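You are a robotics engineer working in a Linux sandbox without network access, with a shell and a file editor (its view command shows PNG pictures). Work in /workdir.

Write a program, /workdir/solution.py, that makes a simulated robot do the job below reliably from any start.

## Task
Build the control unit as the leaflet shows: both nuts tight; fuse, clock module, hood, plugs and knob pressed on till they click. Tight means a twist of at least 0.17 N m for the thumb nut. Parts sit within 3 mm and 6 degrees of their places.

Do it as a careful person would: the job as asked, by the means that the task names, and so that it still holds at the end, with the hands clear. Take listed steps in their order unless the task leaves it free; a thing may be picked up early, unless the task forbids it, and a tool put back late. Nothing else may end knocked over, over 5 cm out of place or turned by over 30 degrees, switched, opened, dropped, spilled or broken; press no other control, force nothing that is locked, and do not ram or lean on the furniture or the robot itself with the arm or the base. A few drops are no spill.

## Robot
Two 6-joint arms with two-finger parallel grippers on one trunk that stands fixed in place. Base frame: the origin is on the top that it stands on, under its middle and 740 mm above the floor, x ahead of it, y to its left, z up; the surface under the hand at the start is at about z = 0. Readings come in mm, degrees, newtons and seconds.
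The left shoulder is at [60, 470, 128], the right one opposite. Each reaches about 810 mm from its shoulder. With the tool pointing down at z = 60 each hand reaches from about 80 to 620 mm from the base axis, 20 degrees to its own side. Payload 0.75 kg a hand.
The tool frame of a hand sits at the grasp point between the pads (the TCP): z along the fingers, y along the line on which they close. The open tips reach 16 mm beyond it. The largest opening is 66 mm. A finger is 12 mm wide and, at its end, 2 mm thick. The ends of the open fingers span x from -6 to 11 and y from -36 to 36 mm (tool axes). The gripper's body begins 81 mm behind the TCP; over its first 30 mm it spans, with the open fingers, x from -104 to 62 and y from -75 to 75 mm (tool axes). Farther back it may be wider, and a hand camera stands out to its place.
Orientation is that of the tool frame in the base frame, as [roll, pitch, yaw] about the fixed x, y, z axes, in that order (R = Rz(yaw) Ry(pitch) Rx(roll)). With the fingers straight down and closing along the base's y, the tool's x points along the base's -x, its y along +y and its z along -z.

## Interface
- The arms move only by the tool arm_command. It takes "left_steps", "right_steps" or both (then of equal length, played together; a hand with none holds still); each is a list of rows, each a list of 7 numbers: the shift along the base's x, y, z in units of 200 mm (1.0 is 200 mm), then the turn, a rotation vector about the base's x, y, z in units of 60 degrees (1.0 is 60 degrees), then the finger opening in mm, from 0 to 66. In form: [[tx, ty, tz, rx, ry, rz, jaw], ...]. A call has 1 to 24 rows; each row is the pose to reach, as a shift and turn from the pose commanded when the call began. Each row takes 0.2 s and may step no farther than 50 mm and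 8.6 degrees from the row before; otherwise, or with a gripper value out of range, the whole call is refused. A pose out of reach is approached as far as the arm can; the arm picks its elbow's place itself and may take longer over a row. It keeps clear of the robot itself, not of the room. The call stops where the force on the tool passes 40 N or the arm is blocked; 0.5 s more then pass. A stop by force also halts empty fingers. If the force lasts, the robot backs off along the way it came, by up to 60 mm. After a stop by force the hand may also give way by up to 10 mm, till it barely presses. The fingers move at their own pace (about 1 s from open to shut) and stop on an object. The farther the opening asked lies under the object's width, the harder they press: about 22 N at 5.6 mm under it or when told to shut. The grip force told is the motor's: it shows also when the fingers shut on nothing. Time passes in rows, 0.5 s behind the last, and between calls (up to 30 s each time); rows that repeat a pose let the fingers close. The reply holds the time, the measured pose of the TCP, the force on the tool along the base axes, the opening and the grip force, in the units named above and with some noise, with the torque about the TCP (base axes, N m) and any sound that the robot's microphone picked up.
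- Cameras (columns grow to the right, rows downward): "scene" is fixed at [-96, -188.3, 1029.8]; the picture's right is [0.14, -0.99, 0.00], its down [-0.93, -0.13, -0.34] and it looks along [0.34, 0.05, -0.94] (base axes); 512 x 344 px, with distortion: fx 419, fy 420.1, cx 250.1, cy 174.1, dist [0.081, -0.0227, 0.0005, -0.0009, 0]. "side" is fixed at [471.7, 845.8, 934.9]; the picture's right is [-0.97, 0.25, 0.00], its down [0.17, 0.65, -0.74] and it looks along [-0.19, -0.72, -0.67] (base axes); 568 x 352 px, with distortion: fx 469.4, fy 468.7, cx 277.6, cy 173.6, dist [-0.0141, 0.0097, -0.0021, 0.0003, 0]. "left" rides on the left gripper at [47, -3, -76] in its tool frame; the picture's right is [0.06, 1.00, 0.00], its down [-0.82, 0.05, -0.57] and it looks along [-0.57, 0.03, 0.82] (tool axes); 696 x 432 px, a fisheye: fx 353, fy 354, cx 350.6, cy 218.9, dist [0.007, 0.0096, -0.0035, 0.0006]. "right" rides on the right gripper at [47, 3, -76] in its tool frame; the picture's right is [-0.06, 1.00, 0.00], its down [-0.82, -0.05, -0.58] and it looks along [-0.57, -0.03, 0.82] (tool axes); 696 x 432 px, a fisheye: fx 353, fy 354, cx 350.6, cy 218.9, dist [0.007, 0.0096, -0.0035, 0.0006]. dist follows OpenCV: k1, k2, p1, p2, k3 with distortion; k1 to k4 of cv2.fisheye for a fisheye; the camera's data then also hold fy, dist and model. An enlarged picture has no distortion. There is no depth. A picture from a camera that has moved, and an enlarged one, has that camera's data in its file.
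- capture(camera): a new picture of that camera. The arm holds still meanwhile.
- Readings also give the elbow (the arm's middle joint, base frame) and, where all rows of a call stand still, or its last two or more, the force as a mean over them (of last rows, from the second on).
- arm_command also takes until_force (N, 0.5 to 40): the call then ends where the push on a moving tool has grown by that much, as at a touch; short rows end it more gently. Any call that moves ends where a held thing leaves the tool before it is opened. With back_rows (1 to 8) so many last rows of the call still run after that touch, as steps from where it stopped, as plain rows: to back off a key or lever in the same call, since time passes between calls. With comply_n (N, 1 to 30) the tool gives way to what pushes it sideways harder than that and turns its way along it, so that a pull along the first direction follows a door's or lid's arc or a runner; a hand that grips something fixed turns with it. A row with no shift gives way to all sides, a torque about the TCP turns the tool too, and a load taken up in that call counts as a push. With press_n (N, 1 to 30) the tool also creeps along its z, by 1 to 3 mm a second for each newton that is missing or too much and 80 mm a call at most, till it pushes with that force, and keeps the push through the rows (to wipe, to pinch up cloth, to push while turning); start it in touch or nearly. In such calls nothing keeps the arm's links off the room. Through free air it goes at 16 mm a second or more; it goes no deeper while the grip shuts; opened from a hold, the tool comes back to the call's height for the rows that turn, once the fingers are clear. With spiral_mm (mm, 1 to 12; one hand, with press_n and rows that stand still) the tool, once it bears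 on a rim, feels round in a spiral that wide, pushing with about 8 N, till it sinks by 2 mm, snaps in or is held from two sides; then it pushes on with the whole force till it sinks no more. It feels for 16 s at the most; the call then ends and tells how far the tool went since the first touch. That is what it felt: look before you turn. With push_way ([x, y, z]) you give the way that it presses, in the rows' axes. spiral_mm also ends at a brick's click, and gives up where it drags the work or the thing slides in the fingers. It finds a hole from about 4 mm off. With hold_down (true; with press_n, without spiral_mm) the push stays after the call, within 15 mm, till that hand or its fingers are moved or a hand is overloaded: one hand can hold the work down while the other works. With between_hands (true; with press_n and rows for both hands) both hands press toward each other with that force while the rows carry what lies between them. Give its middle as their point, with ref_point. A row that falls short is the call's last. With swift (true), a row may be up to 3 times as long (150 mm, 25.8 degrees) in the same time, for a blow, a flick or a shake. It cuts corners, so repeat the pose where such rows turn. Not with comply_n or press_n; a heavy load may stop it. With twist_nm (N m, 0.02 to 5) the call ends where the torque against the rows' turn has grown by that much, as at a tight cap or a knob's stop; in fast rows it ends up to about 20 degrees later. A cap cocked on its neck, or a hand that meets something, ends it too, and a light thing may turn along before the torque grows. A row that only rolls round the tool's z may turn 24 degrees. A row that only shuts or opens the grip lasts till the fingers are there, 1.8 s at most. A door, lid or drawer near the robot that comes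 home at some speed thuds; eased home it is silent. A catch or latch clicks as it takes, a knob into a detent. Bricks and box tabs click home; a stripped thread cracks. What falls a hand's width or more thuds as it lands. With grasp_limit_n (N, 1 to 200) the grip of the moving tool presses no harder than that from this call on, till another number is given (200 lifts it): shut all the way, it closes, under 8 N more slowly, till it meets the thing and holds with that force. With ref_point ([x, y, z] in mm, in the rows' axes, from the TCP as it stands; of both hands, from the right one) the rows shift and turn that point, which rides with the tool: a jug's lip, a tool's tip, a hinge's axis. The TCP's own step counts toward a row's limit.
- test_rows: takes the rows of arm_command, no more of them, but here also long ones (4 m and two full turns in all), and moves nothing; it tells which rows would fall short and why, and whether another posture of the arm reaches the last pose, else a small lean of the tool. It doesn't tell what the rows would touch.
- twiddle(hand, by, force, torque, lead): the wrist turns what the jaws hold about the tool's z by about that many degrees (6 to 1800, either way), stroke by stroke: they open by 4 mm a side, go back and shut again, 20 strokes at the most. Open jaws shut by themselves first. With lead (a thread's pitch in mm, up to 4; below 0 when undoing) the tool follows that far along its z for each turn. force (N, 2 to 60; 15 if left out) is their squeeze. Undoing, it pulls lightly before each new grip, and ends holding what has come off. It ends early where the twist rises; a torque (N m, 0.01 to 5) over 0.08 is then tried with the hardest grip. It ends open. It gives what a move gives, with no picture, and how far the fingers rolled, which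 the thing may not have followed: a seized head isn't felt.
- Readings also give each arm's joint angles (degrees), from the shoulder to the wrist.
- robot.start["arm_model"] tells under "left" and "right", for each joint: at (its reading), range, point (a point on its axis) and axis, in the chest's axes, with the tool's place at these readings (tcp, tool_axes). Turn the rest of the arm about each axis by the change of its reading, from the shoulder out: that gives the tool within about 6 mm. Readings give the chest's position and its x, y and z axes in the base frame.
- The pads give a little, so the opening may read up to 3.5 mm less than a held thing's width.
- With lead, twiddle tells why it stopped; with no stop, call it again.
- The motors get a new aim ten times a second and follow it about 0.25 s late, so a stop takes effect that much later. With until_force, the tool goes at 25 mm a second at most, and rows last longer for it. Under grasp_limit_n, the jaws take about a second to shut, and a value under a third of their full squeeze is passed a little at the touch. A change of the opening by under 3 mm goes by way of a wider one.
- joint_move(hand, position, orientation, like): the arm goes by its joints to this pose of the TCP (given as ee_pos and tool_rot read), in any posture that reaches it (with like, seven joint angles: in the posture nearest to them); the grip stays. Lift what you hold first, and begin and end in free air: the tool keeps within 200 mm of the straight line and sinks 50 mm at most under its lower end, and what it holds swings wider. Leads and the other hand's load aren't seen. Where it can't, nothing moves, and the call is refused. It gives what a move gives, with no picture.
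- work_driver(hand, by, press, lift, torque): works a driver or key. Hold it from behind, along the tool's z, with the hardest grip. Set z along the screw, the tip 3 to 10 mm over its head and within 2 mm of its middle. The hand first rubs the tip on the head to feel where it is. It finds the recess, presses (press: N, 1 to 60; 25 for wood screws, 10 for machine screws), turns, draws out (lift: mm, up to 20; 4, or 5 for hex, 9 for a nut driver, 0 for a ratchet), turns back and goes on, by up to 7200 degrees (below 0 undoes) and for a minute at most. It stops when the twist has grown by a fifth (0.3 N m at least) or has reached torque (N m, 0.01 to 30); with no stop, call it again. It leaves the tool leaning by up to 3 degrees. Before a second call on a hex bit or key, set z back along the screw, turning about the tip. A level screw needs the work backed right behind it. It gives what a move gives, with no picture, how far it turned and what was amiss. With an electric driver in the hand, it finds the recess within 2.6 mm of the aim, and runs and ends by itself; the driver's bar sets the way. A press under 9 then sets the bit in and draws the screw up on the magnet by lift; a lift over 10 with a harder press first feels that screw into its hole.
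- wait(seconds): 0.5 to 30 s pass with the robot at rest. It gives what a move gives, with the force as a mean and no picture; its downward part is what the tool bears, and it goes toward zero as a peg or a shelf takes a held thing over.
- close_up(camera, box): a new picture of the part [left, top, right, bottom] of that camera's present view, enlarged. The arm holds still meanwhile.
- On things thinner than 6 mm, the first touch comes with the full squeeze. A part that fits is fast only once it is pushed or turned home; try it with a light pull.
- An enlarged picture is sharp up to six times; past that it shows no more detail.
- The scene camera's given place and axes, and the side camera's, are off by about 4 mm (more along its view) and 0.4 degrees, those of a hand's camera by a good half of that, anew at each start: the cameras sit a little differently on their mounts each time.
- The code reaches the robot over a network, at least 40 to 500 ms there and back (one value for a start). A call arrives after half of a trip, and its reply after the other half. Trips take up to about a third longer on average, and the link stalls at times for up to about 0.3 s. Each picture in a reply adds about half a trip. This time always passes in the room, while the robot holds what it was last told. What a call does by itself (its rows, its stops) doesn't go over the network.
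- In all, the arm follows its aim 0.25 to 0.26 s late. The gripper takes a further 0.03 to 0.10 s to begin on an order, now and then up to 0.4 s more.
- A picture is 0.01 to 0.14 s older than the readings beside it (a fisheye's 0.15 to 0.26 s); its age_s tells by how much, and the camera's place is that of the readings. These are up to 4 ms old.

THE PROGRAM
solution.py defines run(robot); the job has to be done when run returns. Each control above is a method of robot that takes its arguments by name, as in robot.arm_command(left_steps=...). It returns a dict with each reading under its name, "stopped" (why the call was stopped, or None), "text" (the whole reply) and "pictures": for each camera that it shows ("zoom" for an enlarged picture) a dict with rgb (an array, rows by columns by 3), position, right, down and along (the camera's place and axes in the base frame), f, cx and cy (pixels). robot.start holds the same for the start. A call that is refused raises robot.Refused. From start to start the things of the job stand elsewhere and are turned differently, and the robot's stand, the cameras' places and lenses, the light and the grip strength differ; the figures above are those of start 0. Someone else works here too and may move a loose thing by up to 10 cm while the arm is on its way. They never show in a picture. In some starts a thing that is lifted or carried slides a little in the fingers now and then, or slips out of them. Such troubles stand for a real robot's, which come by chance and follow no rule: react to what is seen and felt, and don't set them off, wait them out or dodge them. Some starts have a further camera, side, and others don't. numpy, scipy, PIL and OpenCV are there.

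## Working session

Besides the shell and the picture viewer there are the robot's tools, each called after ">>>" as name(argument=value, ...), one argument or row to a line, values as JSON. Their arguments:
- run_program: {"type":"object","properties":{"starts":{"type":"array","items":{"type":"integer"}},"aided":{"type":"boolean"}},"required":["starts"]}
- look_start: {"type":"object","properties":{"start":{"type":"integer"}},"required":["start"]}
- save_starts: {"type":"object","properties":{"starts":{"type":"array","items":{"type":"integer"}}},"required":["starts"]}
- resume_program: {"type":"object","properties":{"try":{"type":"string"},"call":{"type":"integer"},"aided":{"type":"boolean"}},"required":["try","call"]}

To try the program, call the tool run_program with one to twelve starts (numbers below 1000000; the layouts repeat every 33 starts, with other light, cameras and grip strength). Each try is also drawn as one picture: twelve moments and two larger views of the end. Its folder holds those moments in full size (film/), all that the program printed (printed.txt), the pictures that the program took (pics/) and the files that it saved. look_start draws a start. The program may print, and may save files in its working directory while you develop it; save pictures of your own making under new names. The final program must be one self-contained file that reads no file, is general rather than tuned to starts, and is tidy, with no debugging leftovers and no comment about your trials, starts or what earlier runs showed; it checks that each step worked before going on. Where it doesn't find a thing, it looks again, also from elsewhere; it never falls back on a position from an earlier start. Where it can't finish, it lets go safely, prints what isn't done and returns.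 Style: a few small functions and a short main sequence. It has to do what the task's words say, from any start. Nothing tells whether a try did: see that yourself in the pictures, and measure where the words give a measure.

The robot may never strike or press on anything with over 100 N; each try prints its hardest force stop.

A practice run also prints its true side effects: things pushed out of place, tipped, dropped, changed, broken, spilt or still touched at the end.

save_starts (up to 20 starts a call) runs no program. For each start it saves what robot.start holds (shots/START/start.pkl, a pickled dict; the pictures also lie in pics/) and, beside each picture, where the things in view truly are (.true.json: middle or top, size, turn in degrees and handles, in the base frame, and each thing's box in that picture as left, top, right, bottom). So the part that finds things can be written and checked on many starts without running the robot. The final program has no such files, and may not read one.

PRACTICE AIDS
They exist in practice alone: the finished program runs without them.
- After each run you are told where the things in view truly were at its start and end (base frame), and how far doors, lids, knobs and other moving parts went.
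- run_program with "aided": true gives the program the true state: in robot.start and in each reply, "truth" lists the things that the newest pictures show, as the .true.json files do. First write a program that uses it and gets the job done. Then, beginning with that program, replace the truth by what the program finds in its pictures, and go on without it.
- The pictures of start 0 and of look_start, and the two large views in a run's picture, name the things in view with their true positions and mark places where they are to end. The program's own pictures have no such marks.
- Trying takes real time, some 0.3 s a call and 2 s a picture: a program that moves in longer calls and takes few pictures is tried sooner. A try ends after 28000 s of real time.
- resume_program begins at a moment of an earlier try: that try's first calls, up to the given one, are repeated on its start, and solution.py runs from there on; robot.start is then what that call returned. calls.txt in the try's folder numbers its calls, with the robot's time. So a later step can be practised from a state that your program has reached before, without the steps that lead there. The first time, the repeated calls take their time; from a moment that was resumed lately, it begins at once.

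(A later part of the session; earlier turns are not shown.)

```bash
cd /workdir && cat src/f_arms.py src/g_calibration.py src/h_survey.py
```

```text
# ---------------------------------------------------------------- arms

FRICTION = np.array([0.2, 0.25, 0.52, 0.17, 0.22, 0.25])  # degrees by which each joint trails its aim
SHOULDER_FRICTION = np.array([0, 0.0011, 0, 0, 0, 0])  # more for each mm of reach
SIDE_LIMIT = 660  # no part of an arm goes farther to the side
STRIDE, LONGEST_ROW = np.array([44, 7.8]), np.array([49.5, 8.5])  # shift and turn


def strides(start, end, stride):
    return (np.linalg.norm(gap(start, end).reshape(2, 3), axis=1) / stride).max()


class Trouble(Exception):
    """A step did not work."""


class Arm:
    """One arm with its camera. Poses going in and out are true ones, not readings."""

    def __init__(self, robot, side):
        self.robot, self.side, self.reply = robot, side, robot.start
        self.shoulder = np.array(robot.start['arm_model'][side]['point'][1]) + [0, 0, robot.start['chest position'][2]]
        self.lens = robot.start['pictures'][side]
        self.mount = shift(47, 2.8 if side == 'right' else -2.8, -75.8)
        self.mount[:3, :3] = (inverse(self.reading) @ picture_axes(self.lens))[:3, :3]
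        self.errors, self.ways, self.jaw, self.clicks = np.zeros(15), np.zeros(6), 66, 0
        self.held = self.origin = None  # the thing in the fingers, in the tool's axes, and the pose that it was taken from
        self.grey = None  # the bench's colour in this camera
        self.take_bearings()

    def read(self, name):
        return self.reply[f'{self.side}_{name}']

    @property
    def reading(self):
        pose = shift(*self.read('ee_pos'))
        pose[:3, :3] = Rotation.from_euler('xyz', self.read('tool_rot'), degrees=True).as_matrix()
        return pose

    @property
    def pose(self):
        return self.truly(self.reading, self.errors)

    @property
    def load(self):
        return self.read('contact_force')[2]

    @property
    def twist(self):
        return self.read('torque')[2]

    def reach(self, points):
        return np.linalg.norm((points - self.shoulder)[..., :2], axis=-1)

    def truly(self, reading, errors):
        return forward(self.shoulder + errors[12:], joints(self.shoulder, reading) + errors[:6])

    def angles(self, pose):
        """What the joints read at a true pose."""
        return joints(self.shoulder + self.errors[12:], pose) - self.errors[:6]

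    def camera(self, reading, errors):
        return self.truly(reading, errors) @ shift(*errors[6:9]) @ self.mount @ turn(errors[9:12])

    def ask(self, control, **options):
        reply = getattr(self.robot, control)(**options)
        self.clicks += reply['text'].count('snap')
        heard(reply)  #DBG
        return reply

    def call(self, control, **options):
        self.reply = self.ask(control, **options)

    def aim_for(self, q):
        """The command that brings the joints to q: each is aimed ahead by what friction holds it back."""
        self.ways, self.wanted = np.clip(self.ways + (q - self.wanted) / 0.04, -1, 1), q
        reach = 300 * (np.sin(np.radians(q[1] + 11)) + np.sin(np.radians(q[1] + q[2])))
        return forward(self.shoulder, q + 0.9 * self.ways * (FRICTION + SHOULDER_FRICTION * reach))

    def take_bearings(self):
        """Counts further moves from where the free arm has come to rest."""
        self.wanted = joints(self.shoulder, self.reading)
        self.aim = self.aim_for(self.wanted)

    def play(self, aims, jaw=None, **options):
        """Sends the commands as rows; one that is too long becomes two."""
        self.jaw, poses = self.jaw if jaw is None else float(np.clip(jaw, 0, 66)), []
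        for before, aim in zip([self.aim, *aims], aims):
            parts = int(strides(before, aim, LONGEST_ROW)) + 1
            poses += [nudged(before, gap(before, aim) * (part + 1) / parts) for part in range(parts)]
        for first in range(0, len(poses), 20):
            rows = [[*map(float, gap(self.aim, pose) / np.repeat([200, 60], 3)), self.jaw] for pose in poses[first:first + 20]]
            self.call('arm_command', **{f'{self.side}_steps': rows}, **options)
            self.aim = poses[first:first + 20][-1]
            if self.reply['stopped']:
                self.take_bearings()
                raise Trouble(f'the {self.side} arm was stopped: {self.reply["stopped"]}')

    def follow(self, route, jaw=None, stride=STRIDE):
        """Runs along route(0..1), given in joint angles, with a soft start and stop."""
        poses = [forward(self.shoulder, route(t)) for t in np.linspace(0, 1, 13)]
        rows = 12 * max(strides(a, b, stride) for a, b in zip(poses, poses[1:]))
        pace = np.cumsum([0.5] + [1] * int(rows) + [0.4, 0.1])
        self.play([self.aim_for(route(t)) for t in pace / pace[-1]], jaw)
        self.take_bearings()

    def swing(self, pose, jaw=None):
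        """Goes by the joints through free air."""
        start, end = self.wanted, self.angles(pose)
        self.follow(lambda t: start + t * (end - start), jaw)

    def slide(self, pose, jaw=None, speed=200):
        """Goes in a straight line through free air, at so many mm a second."""
        start = self.pose
        self.follow(lambda t: self.angles(nudged(start, t * gap(start, pose))), jaw, STRIDE * speed / 200)

    def shove(self, step, spin=0, speed=40):
        """Moves the aim on from where it is. What stops the tool feels about 2 N for each mm that is left."""
        pace = np.cumsum([0.5] + [1] * int(np.linalg.norm(step) / speed / 0.2) + [0.4, 0.1, 0])
        self.play([nudged(self.aim, t * np.r_[step, spin * Z]) for t in pace / pace[-1]])

    def roll(self, degrees, stride, **options):
        """Turns the last joint alone, by so much a row; tells whether that met resistance."""
        count = int(abs(degrees) / stride) + 1
        for rows in np.array_split(np.arange(count), count // 24 + 1):
            turns = np.outer(rows - rows[0] + 1, self.aim[:3, 2]) * degrees / count
            self.call('arm_command', **{f'{self.side}_steps': [[0, 0, 0, *map(float, row / 60), self.jaw] for row in turns]}, **options)
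            if self.reply['stopped'] or options and self.twist > 0.2:
                break
        self.take_bearings()
        return bool(self.reply['stopped']) or self.twist > 0.2

    def bear(self, height, force, stride=5):
        """Goes down till the tool is at that height, or bears with that force, or something clicks."""
        clicks = self.clicks
        for _ in range(12):
            left = self.pose[2, 3] - height
            if left < 0.6 or self.load > force or self.clicks > clicks:
                return
            self.shove(-Z * np.clip(left + 0.5, 2, stride), speed=5 * stride)
            log('  bear', self.pose[2, 3] - height, self.read('contact_force'))  #DBG

    def ease(self):
        """Stops pressing."""
        if self.load > 5:
            self.shove(Z * (self.load - 3) / 1.6)
        self.take_bearings()

    def creep(self, pose, steps):
        """Comes down to the pose in short steps, each making up for the last; gives how far aside it ends."""
        held = self.held or Thing(SHAPES['spacer'], shift(*PAD))
        outward = (pose[:3, 3] - self.shoulder) * [1, 1, 0]
        sideways = np.cross(Z, unit(outward))
        for left in range(steps, -1, -1):
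            miss = gap(self.pose @ held.pose, pose @ held.pose)
            if left:
                spin = -self.past_friction(5, -miss[5], np.degrees(0.3 / held.shape.radius), 1)
                step = miss[:3] - np.cross(np.radians(miss[5]) * (spin != 0) * Z, self.pose[:3, :3] @ held.pose[:3, 3])
                aside = self.past_friction(0, step @ sideways, 0.35, np.radians(np.linalg.norm(outward)))
                self.shove(aside * sideways + 0.6 * (step @ unit(outward)) * unit(outward) + Z * step[2] / left, spin, speed=60)
            log('  creep', miss, np.array([miss[:3] @ unit(outward), miss[:3] @ sideways]))  #DBG
        return np.linalg.norm(miss[:2]) + np.radians(abs(miss[5])) * held.shape.radius * 0.75

    def past_friction(self, joint, miss, tolerance, scale):
        """The shift of aim that makes up for a miss; the scale is what one degree of the joint does."""
        if abs(miss) < tolerance:
            return 0
        before, self.ways[joint] = self.ways[joint], np.sign(miss)
        return miss + scale * FRICTION[joint] * (self.ways[joint] - before)

    def grip(self, jaw, **options):
        self.play([self.aim], jaw, **options)
        self.take_bearings()

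    def view(self, picture):
        reading = picture_axes(picture) @ inverse(self.mount)
        reading[:3, 3] = self.reading[:3, 3]
        view, opening = View(picture, self.camera(reading, self.errors)), round(self.read('opening'))
        view.arm, view.reading, view.tool = self, reading, self.truly(reading, self.errors)
        view.jaw = opening  #DBG
        view.cover = [Thing(Solid(hand(opening + 4, opening - 2).blocks[4:]), view.tool)]
        view.cover += [self.held.at(view.tool @ self.held.pose)] if self.held else []
        return view

    def snapshot(self):
        return self.view(self.ask('capture', camera=self.side)['pictures'][self.side])

    def close_up(self, points, margin=1.2):
        """An enlarged picture that takes in the points."""
        pixels = View(self.lens, self.camera(self.reading, self.errors)).pixels(points)
        middle = (pixels.min(0) + pixels.max(0)) / 2
        half = np.clip(margin * np.ptp(pixels, axis=0).max() / 2, 60, 260)
        low = np.clip(middle - half, 0, LENS_SIZE - 40)
        box = np.r_[low, np.clip(middle + half, low + 40, LENS_SIZE)]
        return self.view(self.ask('close_up', camera=self.side, box=[int(v) for v in box])['pictures']['zoom'])


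def tool_pose(place, heading, pitch=0, roll=0):
    """The tool pointing down, with the camera looking toward the heading; pitch makes it look steeper."""
    return shift(*place) @ turn(Z * heading) @ turn(X * roll) @ turn(Y * pitch) @ DOWN


def reach_margin(arm, q):
    """How many degrees the joints keep from their ends, from a stretched elbow or wrist, and the elbow from the side."""
    elbow = arm.shoulder[1] + 300 * np.sin(np.radians(q[..., 1])) * np.sin(np.radians(q[..., 0]))
    return np.minimum(np.minimum(q - JOINT_RANGE[:, 0], JOINT_RANGE[:, 1] - q).min(-1), (SIDE_LIMIT - 30 - abs(elbow)) / 4)


# ---------------------------------------------------------------- calibration

# Joint offsets, the camera's shift and turn on its mount, the shoulder's shift.
ERROR_SPREAD = np.array([0.7, 0.4, 0.4, 3, 3, 3, 2.5, 2.5, 2.5, 0.25, 0.25, 0.25, 2, 2, 1.5])


def features(view, mask):
    grey = cv2.cvtColor(view.rgb, cv2.COLOR_RGB2GRAY)
    keys, marks = cv2.SIFT_create(contrastThreshold=0.02, enable_precise_upscale=True).detectAndCompute(grey, mask)
    small = [i for i, key in enumerate(keys) if key.size < 12]
    return view.rays([keys[i].pt for i in small]), unit(np.sqrt(marks[small]))


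def matches(first, second):
    likeness = first[1] @ second[1].T
    best, top = likeness.argmax(1), np.partition(likeness, -2, axis=1)[:, -2:]
    sure = (1 - top[:, 1] < 0.5 * (1 - top[:, 0])) & (likeness.argmax(0)[best] == np.arange(len(best)))
    return first[0][sure], second[0][best[sure]]


def clear_mask(views):
    """The pixels that the black fingers leave free."""
    brightest = np.max([view.rgb.max(2) for view in views], axis=0)
    free = cv2.GaussianBlur(brightest, (0, 0), 1.5) > 0.5 * np.median(brightest[:120])
    return cv2.erode(free.astype(np.uint8), np.ones((7, 7)))


def calibrate(arms, views):
    """Finds the joints' offsets and the cameras' mounts at which the rays to the same features meet; gives where they do."""
    masks = {arm: clear_mask([view for view in views if view.arm is arm]) for arm in arms}
    found = [features(view, masks[view.arm]) for view in views]
    pairs = [(i, j, *matches(found[i], found[j])) for i, j in itertools.combinations(range(len(views)), 2)]
    pairs = [pair for pair in pairs if len(pair[2]) >= 8]

    def cameras(errors):
        return [view.arm.camera(view.reading, errors.reshape(len(arms), -1)[arms.index(view.arm)]) for view in views]

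    def sights(errors):
        poses = cameras(errors)
        a = np.vstack([rays @ poses[i][:3, :3].T for i, _, rays, _ in pairs])
        b = np.vstack([rays @ poses[j][:3, :3].T for _, j, _, rays in pairs])
        eyes = np.repeat([[poses[i][:3, 3], poses[j][:3, 3]] for i, j, _, _ in pairs], [len(p[2]) for p in pairs], axis=0)
        return a, b, eyes[:, 0], eyes[:, 1] - eyes[:, 0]

    def misses(errors):
        a, b, _, t = sights(errors)
        across = np.cross(a, t)
        return 353 * (across * b).sum(1) / np.sqrt((across ** 2).sum(1) + (np.cross(b, t) ** 2).sum(1))

    spread = np.tile(ERROR_SPREAD, len(arms))
    errors = np.zeros(len(spread))
    for round_ in range(16):
        scale, miss = max(0.3, 25 * 0.67 ** round_), misses(errors)
        if round_ % 3 == 0:
            slope = np.array([(misses(errors + 1e-3 * d) - miss) / 1e-3 for d in np.eye(len(errors))]).T
        weight = 1 / (1 + (miss / scale) ** 2) ** 2 / (2 * scale) ** 2
        errors -= np.linalg.solve(slope.T @ (slope * weight[:, None]) + np.diag(spread ** -2.0),
                                  slope.T @ (weight * miss) + errors / spread ** 2)
    if np.mean(abs(miss) < 1) < 0.3:
        raise Trouble('the pictures do not agree on where the arms are')
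    for arm, own in zip(arms, errors.reshape(len(arms), -1)):
        arm.errors = own
    for view, pose in zip(views, cameras(errors)):
        view.pose, view.mask = pose, masks[view.arm]
        view.cover = [view.cover[0].at(view.arm.truly(view.reading, view.arm.errors))]
    print('calibration', errors.round(2).reshape(len(arms), -1), (abs(miss) < 0.6).sum(), len(miss))  #DBG
    a, b, eye, t = sights(errors)
    normal = np.cross(a, b)
    depth = (np.cross(t, b) * normal).sum(1) / (normal ** 2).sum(1)
    return (eye + depth[:, None] * a)[(abs(miss) < 0.7) & (np.linalg.norm(normal, axis=1) > 0.15) & (depth > 0)]


def bench_grey(views):
    """The colour that the bench has in these views."""
    grid, colours = MAP[35:235:4, 90:490:4].reshape(-1, 3), []
    for view in views:
        columns, rows = view.pixels(grid[view.shows(grid) & (unit(view.eye - grid)[:, 2] > 0.62)]).astype(int).T
        colours.append(view.rgb[rows, columns][view.mask[rows, columns] > 0])
    return np.median(np.vstack(colours), axis=0)


# ---------------------------------------------------------------- survey

PARKED = {'left': (300, 380, 230, -20, 0, 0), 'right': (300, -380, 230, 20, 0, 0)}
SURVEY = {
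    'left': [(310, 220, 240, 80, 35, -20), (320, 110, 260, 50, 35, -10), (220, 60, 250, 0, 30, -20), (340, 110, 240, -50, 5, 10),
             (310, 180, 260, -90, 25, 10), (380, 50, 260, 170, 35, 0), (280, 20, 250, 165, 25, 10), (250, 200, 210, -150, 25, 0),
             (380, 280, 220, -60, 10, 0)],
    'right': [(320, -330, 250, 60, 20, 0), (350, -370, 250, 150, 35, 0), (240, -270, 260, -170, 35, 0), (290, -50, 260, -170, 35, -10),
              (300, -50, 230, -40, 30, -10), (240, -300, 240, 20, 30, 10), (180, -280, 260, 10, 20, -15), (300, -460, 260, -140, 35, 10),
              (400, -380, 240, -120, 30, 10)],
}
# The heights at which a kind is looked for, and at how many places.
SOUGHT = {'hood': ([70], 5), 'rack': ([8], 3), 'fuse': ([5], 2), 'nut': ([13], 8), 'spacer': ([13, 22], 12)}


def park(arm):
    arm.swing(tool_pose(PARKED[arm.side][:3], *PARKED[arm.side][3:]))


def survey(arms, aside):
    """Pictures of the whole bench from both hands."""
    views = []
    for arm in arms:
        park(arm)
    for arm in arms:
        for station in SURVEY[arm.side]:
            arm.swing(tool_pose(station[:3] + aside, *station[3:]), jaw=66)
            arm.call('wait', seconds=0.5)
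            views.append(arm.snapshot())
        park(arm)
    return views


def leaflets(points):
    """The two sheets that lean back behind the work, side by side, from the features seen on them."""
    points = points[(points[:, 0] > 460) & (points[:, 2] > 32)]
    tall = np.sort(points[points[:, 2] > 85, 1])
    between = tall[2:-2][np.diff(tall[2:-2]).argmax():][:2].mean()
    for side in (-1, 1):
        x, y, z = points[side * (points[:, 1] - between) > 0].T
        feet = np.c_[x - z * np.tan(np.radians(30)), y, 0 * z]
        poses = [shift(*foot) @ turn(Z * heading) for foot in feet[::len(feet) // 30 + 1] for heading in range(-15, 16)]
        pose = max(poses, key=lambda pose: (abs(apply(inverse(pose), feet)[:, 0]) < 3).sum())
        across, along, _ = apply(inverse(pose), feet).T
        yield Thing(SHAPES['leaflet'], pose @ shift(0, side * (np.sort(side * along[abs(across) < 3])[1] + 200), 0), 'leaflet')


def candidates(kinds, views, known, level):
    """The credit and the thing at each of the likeliest places for one of these kinds."""
    relief, tall = Relief(known), [thing for thing in known if thing.shape.size[2] > 75]
    furniture = Relief([thing for thing in known if thing.kind in FURNITURE])
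    surface = MAP + Z * np.minimum(furniture.heights[furniture.cells(MAP.reshape(-1, 3))], 14).reshape(*MAP.shape[:2], 1)
    for sought in set(kinds) - {'knob'} | ({'nut', 'spacer'} if 'knob' in kinds else set()):
        heights, count = SOUGHT.get(sought, ([13], 2))
        maps = [from_above(views, (surface if SHAPES[sought].small else MAP + Z * level) + Z * height, tall) for height in heights]
        for place, heading in patches(sought, maps, open_ground(sought, known))[:count]:
            near = best_views(views, place + Z * (level + heights[0]))
            for kind in set(kinds) & {sought, 'knob' * (sought in ROUND)} if len(near) > 1 else []:
                score, thing = search(kind, near, place + Z * level, attitudes(kind, heading), known, relief)
                yield score, settled(thing, relief)


def take_stock(views, wanted, known, doubted=(), level=0):
    """Finds things of the wanted kinds among the known ones: the large one by one, then the small, the surest first."""
    def near(thing, others):
        return sum(np.linalg.norm(thing.centre - other.centre) < 12 for other in others)

    found, wanted = [], list(wanted)
    for kinds in [[kind] for kind in wanted if not SHAPES[kind].small] + [[kind for kind in wanted if SHAPES[kind].small]]:
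        rated = [pair for pair in candidates(kinds, views, known + found, level) if pair[0] > 0.15]
        for score, thing in sorted(rated, key=lambda pair: -pair[0] / (1 + near(pair[1], [t for t in doubted if t.kind == pair[1].kind]))):
            thing.dbg = (score, not near(thing, known + found) and thing.kind in wanted); take_stock.__dict__.setdefault('found', []).append((score, thing))  #DBG
            if thing.kind in wanted and not near(thing, known + found):
                found.append(thing)
                wanted.remove(thing.kind)
    return found
```

```bash
cd /workdir && cat src/i_planning.py src/j_bench.py
```

```text
# ---------------------------------------------------------------- planning a move

# Where a part may be pinched: the point, the direction of closing (none for any diameter) and the width; the two best first.
GRIPS = {
    'supply board': [((-32, 3, 10), X, 23.7), ((-32, 3, 10), Y, 21.8)],
    'logic board': [((38, 6, 9.5), X, 15.8), ((38, 6, 9.5), Y, 18.4), ((4, 3, 7.3), Y, 10.8)],
    'display board': [((-15, 1.6, 12), Y, 37.9)],
    'hood': [((x, 0, 64), Y, 58) for x in (0, -25, 25)],
    'spacer': [((0, 0, 14), None, 14), ((0, 0, 11), Z, 22)],
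    'nut': [((0, 0, 10), None, 23.8)],
    'knob': [((0, 0, 9), None, 21.7), ((0, 0, 8), Z, 16)],
    'fuse': [((0, 0, 15), X, 18.7), ((0, 0, 15), Y, 4.8), ((0, 0, 1), X, 14.3), ((4.6, 0, 9.7), Z, 18.6), ((-4.6, 0, 9.7), Z, 18.6)],
    'clock module': [((0, 0, 14), Y, 13.5), ((0, 0, 14), X, 23.4)],
    'green plug': [((0, 0, 19.5), Y, 12.6), ((0, 0, 19.5), X, 23.6)],
    'orange plug': [((0, 0, 19.5), Y, 12.6), ((0, 0, 19.5), X, 18.5)],
}
PAD = np.array([3.4, 0, 10.5])  # in the tool's axes; the pad reaches 5 mm farther to the tip and to each side
TILTS = (0, 12, 25, 35, 45, 55, 70, 90, 110, 125, 135, 145, 160, 180)
STEEPEST, TRAVEL_HEIGHT = 57, 120
STAND = 100  # the radius of an arm's stand
PICKING_REACH, FITTING_REACH = 650, 600  # farther out an arm is too unsteady


@dataclass
class Grasp:
    """The tool's pose in the axes of the thing that it holds."""
    arm: Arm
    pose: np.ndarray
    width: float
    opening: float
    cost: float


class Relief:
    """How high things stand on the bench, mm by mm."""
    CORNER, SIZE = np.array([-200, -800]), (1000, 1650)

    def __init__(self, things):
        self.heights = np.zeros(self.SIZE, np.float32)
        self.heights[:, abs(np.arange(self.SIZE[1]) + self.CORNER[1]) > SIDE_LIMIT] = 999
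        for corner, tops in [thing.relief for thing in things]:
            i, j = corner - self.CORNER
            part = self.heights[i:i + tops.shape[0], j:j + tops.shape[1]]
            np.maximum(part, tops, out=part)
        self.widened = functools.cache(lambda spare, heights=self.heights: cv2.dilate(heights, np.ones((2 * spare + 1,) * 2)))

    def cells(self, points):
        return tuple(np.clip(np.rint(points[:, :2] - self.CORNER), 0, np.array(self.SIZE) - 1).astype(int).T)

    def clears(self, points, spare):
        """Whether the points can come straight down to where they are, with so many mm to spare on all sides."""
        return (points[:, 2] - self.widened(max(spare, 0))[self.cells(points)]).min() > min(spare, 0)


def spins(kind):
    """The turns after which a part looks the same."""
    ends = [np.eye(4), shift(0, 0, 22) @ turn(Y * 180)] if kind == 'spacer' else [np.eye(4)]
    step = 15 if kind in ROUND else 180 if SHAPES[kind].small else 360
    return np.array([turn(Z * spin) @ end for spin in range(0, 360, step) for end in ends])


def lean(tools):
    """How awkwardly the tool leans."""
    tilt = angle(tools[..., :3, 2], -Z)
    return np.where(tilt < STEEPEST, tilt / 15 + 12 * abs(tools[..., 2, 1]), np.inf)


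def strain(arm, tools, start):
    """A cost for running the joints near their ends or far from the angles at the start, and the hand near its stand."""
    q = arm.angles(tools)
    margin = np.minimum(reach_margin(arm, q), reach_margin(arm, arm.angles(raised(tools, 40))))
    hull = hand_points(66, 66)[::61] @ tools[:, :2, :3].transpose(0, 2, 1) + tools[:, None, :2, 3]
    margin = np.minimum(margin, (np.linalg.norm(hull - arm.shoulder[:2], axis=2).min(1) - STAND) / 2)
    return np.where(margin > 3, 12 / np.maximum(margin, 3) + abs(q - start).max(-1) / 150, np.inf)


@functools.cache
def pinches(kind):
    """Poses of the tool, in the part's axes, that pinch it, with the widths and the costs."""
    tilts = [tilt for tilt in range(-179, 181) if abs(tilt) in TILTS[:None if SHAPES[kind].small else 3]]
    found = []
    for rank, (point, closing, width) in enumerate(GRIPS[kind]):
        across = [turn(Z * spin)[:3, 1] for spin in range(0, 360, 15)] if closing is None else [closing, -closing]
        for way, tilt in itertools.product(across, tilts):
            found.append((shift(*point) @ align(Y, way) @ turn(Y * tilt) @ DOWN @ shift(*-PAD), width, 3 * (rank > 1 or kind == 'hood' and rank > 0)))
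    return tuple(map(np.array, zip(*found)))


def grasps(thing, arms, relief, spare):
    """The ways to pick the thing up with so much room to spare, the handiest first."""
    poses, widths, costs = pinches(thing.kind)
    up, floor, found = thing.pose[2, :3], thing.corners[:, 2].min(), []
    tools = thing.pose @ turn(Z * np.degrees(np.arctan2(up[1], up[0])) * (thing.kind in ROUND)) @ poses
    costs = costs + lean(tools) + np.array([strain(arm, tools, arm.wanted) for arm in arms])
    for i in np.flatnonzero((costs.min(0) < np.inf) & (abs(tools[:, 2, 1]) < 0.6)):
        for margin, extra in itertools.product((12, 7), (0, 0.9, 2, 4)):
            opening = min(widths[i] + margin, 66)
            points = apply(tools[i], hand_points(opening, widths[i]))
            lift = max(floor + 0.6 - points[:, 2].min(), 0) + extra
            if lift * abs(tools[i, 2, :3]).max() < 4.5 and relief.clears(points + Z * lift, spare):
                pose = inverse(thing.pose) @ raised(tools[i], lift)
                found += [Grasp(arm, pose, widths[i], opening, cost + extra / 3 + 9 / margin)
                          for arm, cost in zip(arms, costs[:, i]) if cost < np.inf]
                break
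    return sorted(found, key=lambda grasp: grasp.cost)


def moves(thing, options, relief, spare):
    """The grasps and poses to leave the thing at that the hand has room for, the cheapest first.

    Each option is a grasp with a stack of poses and their costs.
    """
    rated = []
    for grasp, poses, costs in options:
        tools = poses @ grasp.pose
        costs = costs + grasp.cost + 1.5 * lean(tools) + strain(grasp.arm, tools, grasp.arm.angles(thing.pose @ grasp.pose))
        rated += [(cost, grasp, pose) for cost, pose in zip(costs, poses) if cost < np.inf]
    for _, grasp, pose in sorted(rated, key=lambda option: option[0])[:3000]:
        if relief.clears(apply(pose @ grasp.pose, hand_points(grasp.width + 6, grasp.width)), spare):
            yield grasp, pose


def turns_left(kind, up):
    """How many quarter turns a part that rests with this direction up still needs."""
    tilt = angle(up, Z)
    return round((abs(tilt - 90) if kind == 'fuse' else min(tilt, 180 - tilt) if kind == 'spacer' else tilt) / 90)


def settings_down(thing, ways, spots):
    """Ways to lay the thing on a free spot, the more upright the better."""
    for grasp in ways:
        side = np.cross(grasp.pose[:3, 1], Z)
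        ups = [Y, -Y] if thing.kind == 'fuse' else [Z, -Z, side, -side] if thing.shape.small else [Z]
        for up in ups if abs(grasp.pose[2, 1]) < 0.5 or thing.kind == 'fuse' else [-grasp.pose[:3, 2]]:
            if angle(up, -grasp.pose[:3, 2]) < STEEPEST:
                rest = align(up, Z) @ shift(*-thing.shape.centre)
                poses = turn(np.arange(0, 360, 30)[:, None] * Z) @ raised(rest, -thing.at(rest).corners[:, 2].min())
                yield from ((grasp, shift(*spot) @ poses, 20 * turns_left(thing.kind, up) + i / 3) for i, spot in enumerate(spots))


# ---------------------------------------------------------------- the bench

class Bench:
    """The arms and what is known of the things. The unit is the base with all that has been put on it."""

    def __init__(self, robot):
        self.arms = [Arm(robot, side) for side in ('left', 'right')]
        stands = [disc('any', *arm.shoulder[:2], 2 * STAND + 48, 0, 45) for arm in self.arms]
        mast = [disc('any', 0, 0, width, 0, height) for width, height in [(128, 45), (96, 120), (50, 400)]]
        self.fixed = [Thing(Solid([block]), np.eye(4)) for block in stands + mast]
        self.furniture, self.loose, self.unit = [], [], [Thing(SHAPES['base'], np.eye(4), 'base')]
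        self.doubted, self.busy = [], None  # things that a close look did not bear out; the arm last at work
        self.random, self.failures = np.random.default_rng(0), 0  # after failures, other ways are tried

    @property
    def base(self):
        return self.unit[0]

    @property
    def top(self):
        return [thing for thing in self.unit if not thing.shape.small][-1]

    @property
    def clicks(self):
        return sum(arm.clicks for arm in self.arms)

    def arms_for(self, point, reach=0):
        """The nearer arm, and the other too if it is within that reach."""
        arms = sorted(self.arms, key=lambda arm: arm.reach(point))
        return arms[:1 + (arms[1].reach(point) < reach)]

    def things(self, but=None):
        return [thing for thing in self.fixed + self.furniture + self.loose + self.unit if thing is not but]

    def relief(self, but=None):
        return Relief(self.things(but))

    def survey(self, parts, place):
        """Looks over the whole bench for the furniture, the unit and these parts; the first may be at its place by now."""
        self.make_way()
        views = survey(self.arms, self.random.uniform(-20, 20, 3) * [1, 1, 0.5] * (self.failures > 1))
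        if self.arms[0].grey is None:
            self.fixed += leaflets(calibrate(self.arms, views))
            for arm in self.arms:
                arm.grey = bench_grey([view for view in views if view.arm is arm])
        dump_views(views)  #DBG
        self.furniture = take_stock(views, ['tray', 'foam'], self.fixed)
        self.furniture += [Thing(SHAPES['jig'], shift(285, thing.pose[1, 3], 0)) for thing in self.furniture if thing.kind == 'foam']
        self.find_unit(views, [self.top] + [Thing(SHAPES[kind], self.base.pose @ place, kind) for kind in parts[:1] if not SHAPES[kind].small])
        found = take_stock(views, sorted(parts, key=lambda kind: kind != 'hood') + ['rack'], self.fixed + self.furniture + self.unit, self.doubted)
        self.furniture += [thing for thing in found if thing.kind == 'rack']
        self.loose = [thing for thing in found if thing.kind != 'rack']
        log('survey', *['%s:%.2f' % (t.kind[:4], t.dbg[0]) for t in self.furniture + self.loose if t.kind])  #DBG

    def find_unit(self, views, tops):
        """Finds the unit by one of the things that may be uppermost on it."""
        for top in tops:
            for seen_top in take_stock(views, [top.kind], self.fixed + self.furniture, level=top.pose[2, 3]):
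                if abs(seen_top.pose[2, 3] - top.pose[2, 3]) < 4:
                    pose = seen_top.pose @ inverse(top.pose) @ self.base.pose
                    self.unit = carried(self.unit, self.base.pose, shift(*seen_top.pose[:2, 3], 0) @ align(X, pose[:3, 0] * [1, 1, 0]))
                    return
        if not self.base.pose[:2, 3].any():
            raise Trouble('the base is not to be seen')

    def track(self, views, part=None):
        """Finds the unit anew in close views, for it slides on the bench. The part may be on it."""
        guesses = [self.unit + [part]] * bool(part) + [self.unit] * (not part or not part.shape.small)
        offsets, found = [(0, 0), *itertools.product((-6, 6), repeat=2), (12, 0), (-12, 0), (0, 12), (0, -12)], []
        for (x, y), guess in itertools.product(offsets, guesses):
            things = carried(guess, np.eye(4), shift(x, y, 0))
            large = things[:1] + [thing for thing in things[1:] if not thing.shape.small][-1:]
            others = [thing for thing in things if thing not in large]
            fitted = fit(large, views, 5, others, spread=(3, 3, 0.7, 0.2, 0.2, 3))
            found.append((outline(fitted[-1], views, [*others, *fitted]), fitted[0].pose))
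            if found[-1][0] > 0.5:
                break
        score, pose = max(found, key=lambda pair: pair[0])
        log('track', gap(self.base.pose, pose), *[q for q, _ in found], pic=(views[-1], [*views[-1].cover[1:], *carried(guesses[0], self.base.pose, pose)]))  #DBG
        if score < 0.39:
            raise Trouble('the unit is not where it was')
        self.unit = carried(self.unit, self.base.pose, pose)

    def free_spots(self, thing, relief, count=5):
        """Open places that both arms reach, apart from each other."""
        grid = np.stack(np.meshgrid(np.arange(100, 420, 10), np.arange(-200, 120, 10), [0.0]), -1).reshape(-1, 3)
        clear = cv2.distanceTransform(np.uint8(relief.heights < 1), cv2.DIST_L2, 5)[relief.cells(grid)] - thing.shape.radius
        reach = np.max([arm.reach(grid) for arm in self.arms], axis=0)
        worth = np.where(clear > 8, np.minimum(clear, 45) - np.maximum(reach - 490, 0) / 4, -np.inf)
        spots = []
        while len(spots) < count and worth.max() > -np.inf:
            spots.append(grid[worth.argmax()])
            worth[np.linalg.norm(grid - spots[-1], axis=1) < 50] = -np.inf
        return spots

    def grasps(self, thing, relief, spare):
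        ways = grasps(thing, self.arms_for(thing.centre, PICKING_REACH if thing.shape.small else 999), relief, spare)
        for grasp in ways:
            grasp.cost += self.random.uniform(0, 2 * self.failures)
        return sorted(ways, key=lambda grasp: grasp.cost)

    def mounting(self, thing, goal, relief, spare):
        options = [(grasp, goal @ spins(thing.kind), grasp.arm.reach(goal[:3, 3]) / 100) for grasp in self.grasps(thing, relief, spare)
                   if grasp.arm in self.arms_for(goal[:3, 3], FITTING_REACH if thing.shape.small else 999)]
        return next(moves(thing, options, relief, min(spare, 1)), None)

    def layings(self, thing, ways, relief):
        return moves(thing, settings_down(thing, ways, self.free_spots(thing, relief)), relief, 3)

    def plan(self, thing, goal):
        """A grasp, the pose to take the thing to, and whether that is the goal or only a spot to grasp it anew; or None."""
        relief, left = self.relief(thing), turns_left(thing.kind, thing.pose[2, :3])
        for spare in (2, 0, -3):
            move = self.mounting(thing, goal, relief, spare)
            if move:
                return *move, True
            tried, helpful = [], []
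            for grasp, pose in self.layings(thing, self.grasps(thing, relief, spare)[:60], relief):
                if len(tried) < 40 and not any(np.allclose(pose, other, atol=0.1) for other in tried):
                    tried.append(pose)
                    if self.mounting(thing.at(pose), goal, relief, 2):
                        return grasp, pose, False
                    after, away = turns_left(thing.kind, pose[2, :3]), np.linalg.norm(thing.at(pose).centre - thing.centre)
                    helpful += [(grasp, pose, False)] * bool(after < left or after == left > 0 and away > 30)
            if helpful:
                return helpful[0]

    def make_way(self, arm=None):
        """Parks the arm that was last at work, unless it is this one."""
        if self.busy not in (arm, None):
            lift(self.busy)
            park(self.busy)
        self.busy = arm

    def go(self, arm, pose, jaw=None):
        """Up, across and down to the pose."""
        self.make_way(arm)
        lift(arm)
        arm.swing(perch(arm, pose), jaw)
        if not np.allclose(perch(arm, pose), pose):
            arm.slide(pose, speed=120)

    def look(self, arm, points, tool=None, jaw=None):
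        """Enlarged pictures of the points from two sides, with the hand turned about as the given tool."""
        middle, size, views = (points.min(0) + points.max(0)) / 2, np.ptp(points, axis=0).max(), []
        height = max(TRAVEL_HEIGHT + 18, points[:, 2].max() + 0.5 * size)
        start = arm.wanted if tool is None else arm.angles(tool)
        stations = list(itertools.product(range(0, 360, 15), (0, -12, 12), (10, 90)))
        for side in (45, -45):
            poses = np.array([tool_pose([*middle[:2], height], heading, pitch) @ shift(back, side, 0) for heading, pitch, back in stations])
            self.go(arm, handiest(arm, poses, start, np.array(stations)[:, 2] / 20), jaw)
            views.append(arm.close_up(points, 1.2 + 25 / size))
        return views

    def examine(self, thing, goal):
        """Finds a loose part again from close by, with the hand that is likely to take it."""
        grasp = (self.plan(thing, goal) or [None])[0]
        views = self.look(*([grasp.arm, thing.corners, thing.pose @ grasp.pose, grasp.opening] if grasp else
                            [self.arms_for(thing.centre)[0], thing.corners, None, 66]))
        cover, relief = self.things(thing), self.relief(thing)
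        fitted, = fit([thing], views, 8, cover)
        found = [(credit(fitted, views, cover, relief), fitted)]
        if thing.shape.small:
            place = np.r_[fitted.centre[:2], max(0, fitted.corners[:, 2].min() - 8)]
            found.append(search(thing.kind, views, place, attitudes(thing.kind, thorough=True), cover, relief))
        score, fitted = max(found, key=lambda pair: pair[0])
        fitted, = fit([fitted], views, 2, cover)
        log('examine', views[0].arm.side, gap(thing.pose, fitted.pose), 'tilt', angle(fitted.pose[:3, 2], Z), *[q for q, _ in found], 'o', outline(fitted, views, cover), settled(fitted, relief).centre - fitted.centre, pic=(views[1], [fitted]))  #DBG
        if score < 0.22 or outline(fitted, views, cover) < 0.4:
            self.doubted.append(thing)
            raise Trouble(f'the {thing.kind} is not where it was')
        fitted, = fit([settled(fitted, relief)], views[-1:], 2, cover, (2, 2, 0.1, 0.3, 0.3, 1))
        self.loose[self.loose.index(thing)] = fitted
        return fitted

    def strays(self, kind):
        """Looks for such a part lying on the unit."""
        views = self.look(self.arms_for(self.base.centre)[0], np.vstack([thing.corners for thing in self.unit]), jaw=66)
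        level, heading = self.base.own(apply(self.top.pose, self.top.shape.blocks[0][2]))[0, 2], rotvec(self.base.pose)[2]
        if SHAPES[kind].small:
            places, turns = itertools.product(range(-72, 73, 24), (-12, 12), [level]), attitudes(kind, thorough=True)
        else:
            places, turns = [(0, 0, z) for z in np.arange(level, 80, 16)], sum((attitudes(kind, heading + spin) for spin in (-8, 0, 8)), [])
        relief = self.relief()
        found = [search(kind, views, place, turns, self.unit, relief) for place in apply(self.base.pose, list(places))]
        found = [(score, thing) for score, thing in found if all(np.linalg.norm(thing.centre - part.centre) > 9 for part in self.unit)]
        log('strays', *[q for q, _ in found])  #DBG
        return [thing for score, thing in sorted(found, key=lambda pair: -pair[0])[:1] if score > 0.25]


def carried(things, start, end):
    """The things, moved along with a frame that goes from one pose to another."""
    return [thing.at(end @ inverse(start) @ thing.pose) for thing in things]


def handiest(arm, poses, start, costs=0):
    q = arm.angles(poses)
    return poses[np.argmin(costs + lean(poses) + np.maximum(8 - reach_margin(arm, q), 0) + abs(q - start).max(1) / 40)]


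def perch(arm, tool):
    """The pose above the given one from which the hand, and what it holds, can swing over everything."""
    outward = np.cross(Z, unit((tool[:3, 3] - arm.shoulder) * [1, 1, 0]))
    corners = np.vstack([hand(66, 66).corners] + ([arm.held.corners] if arm.held else []))
    poses = [nudged(tool, np.r_[0, 0, 0, tilt * outward]) for tilt in (0, 10, -10, 20, -20, 30)]
    poses = np.array([raised(pose, max(TRAVEL_HEIGHT - apply(pose, corners)[:, 2].min(), 0)) for pose in poses])
    return poses[np.argmax(np.minimum(reach_margin(arm, arm.angles(poses)), 2))]


def lift(arm):
    if strides(arm.pose, perch(arm, arm.pose), STRIDE) > 0.2:
        arm.slide(perch(arm, arm.pose))
```

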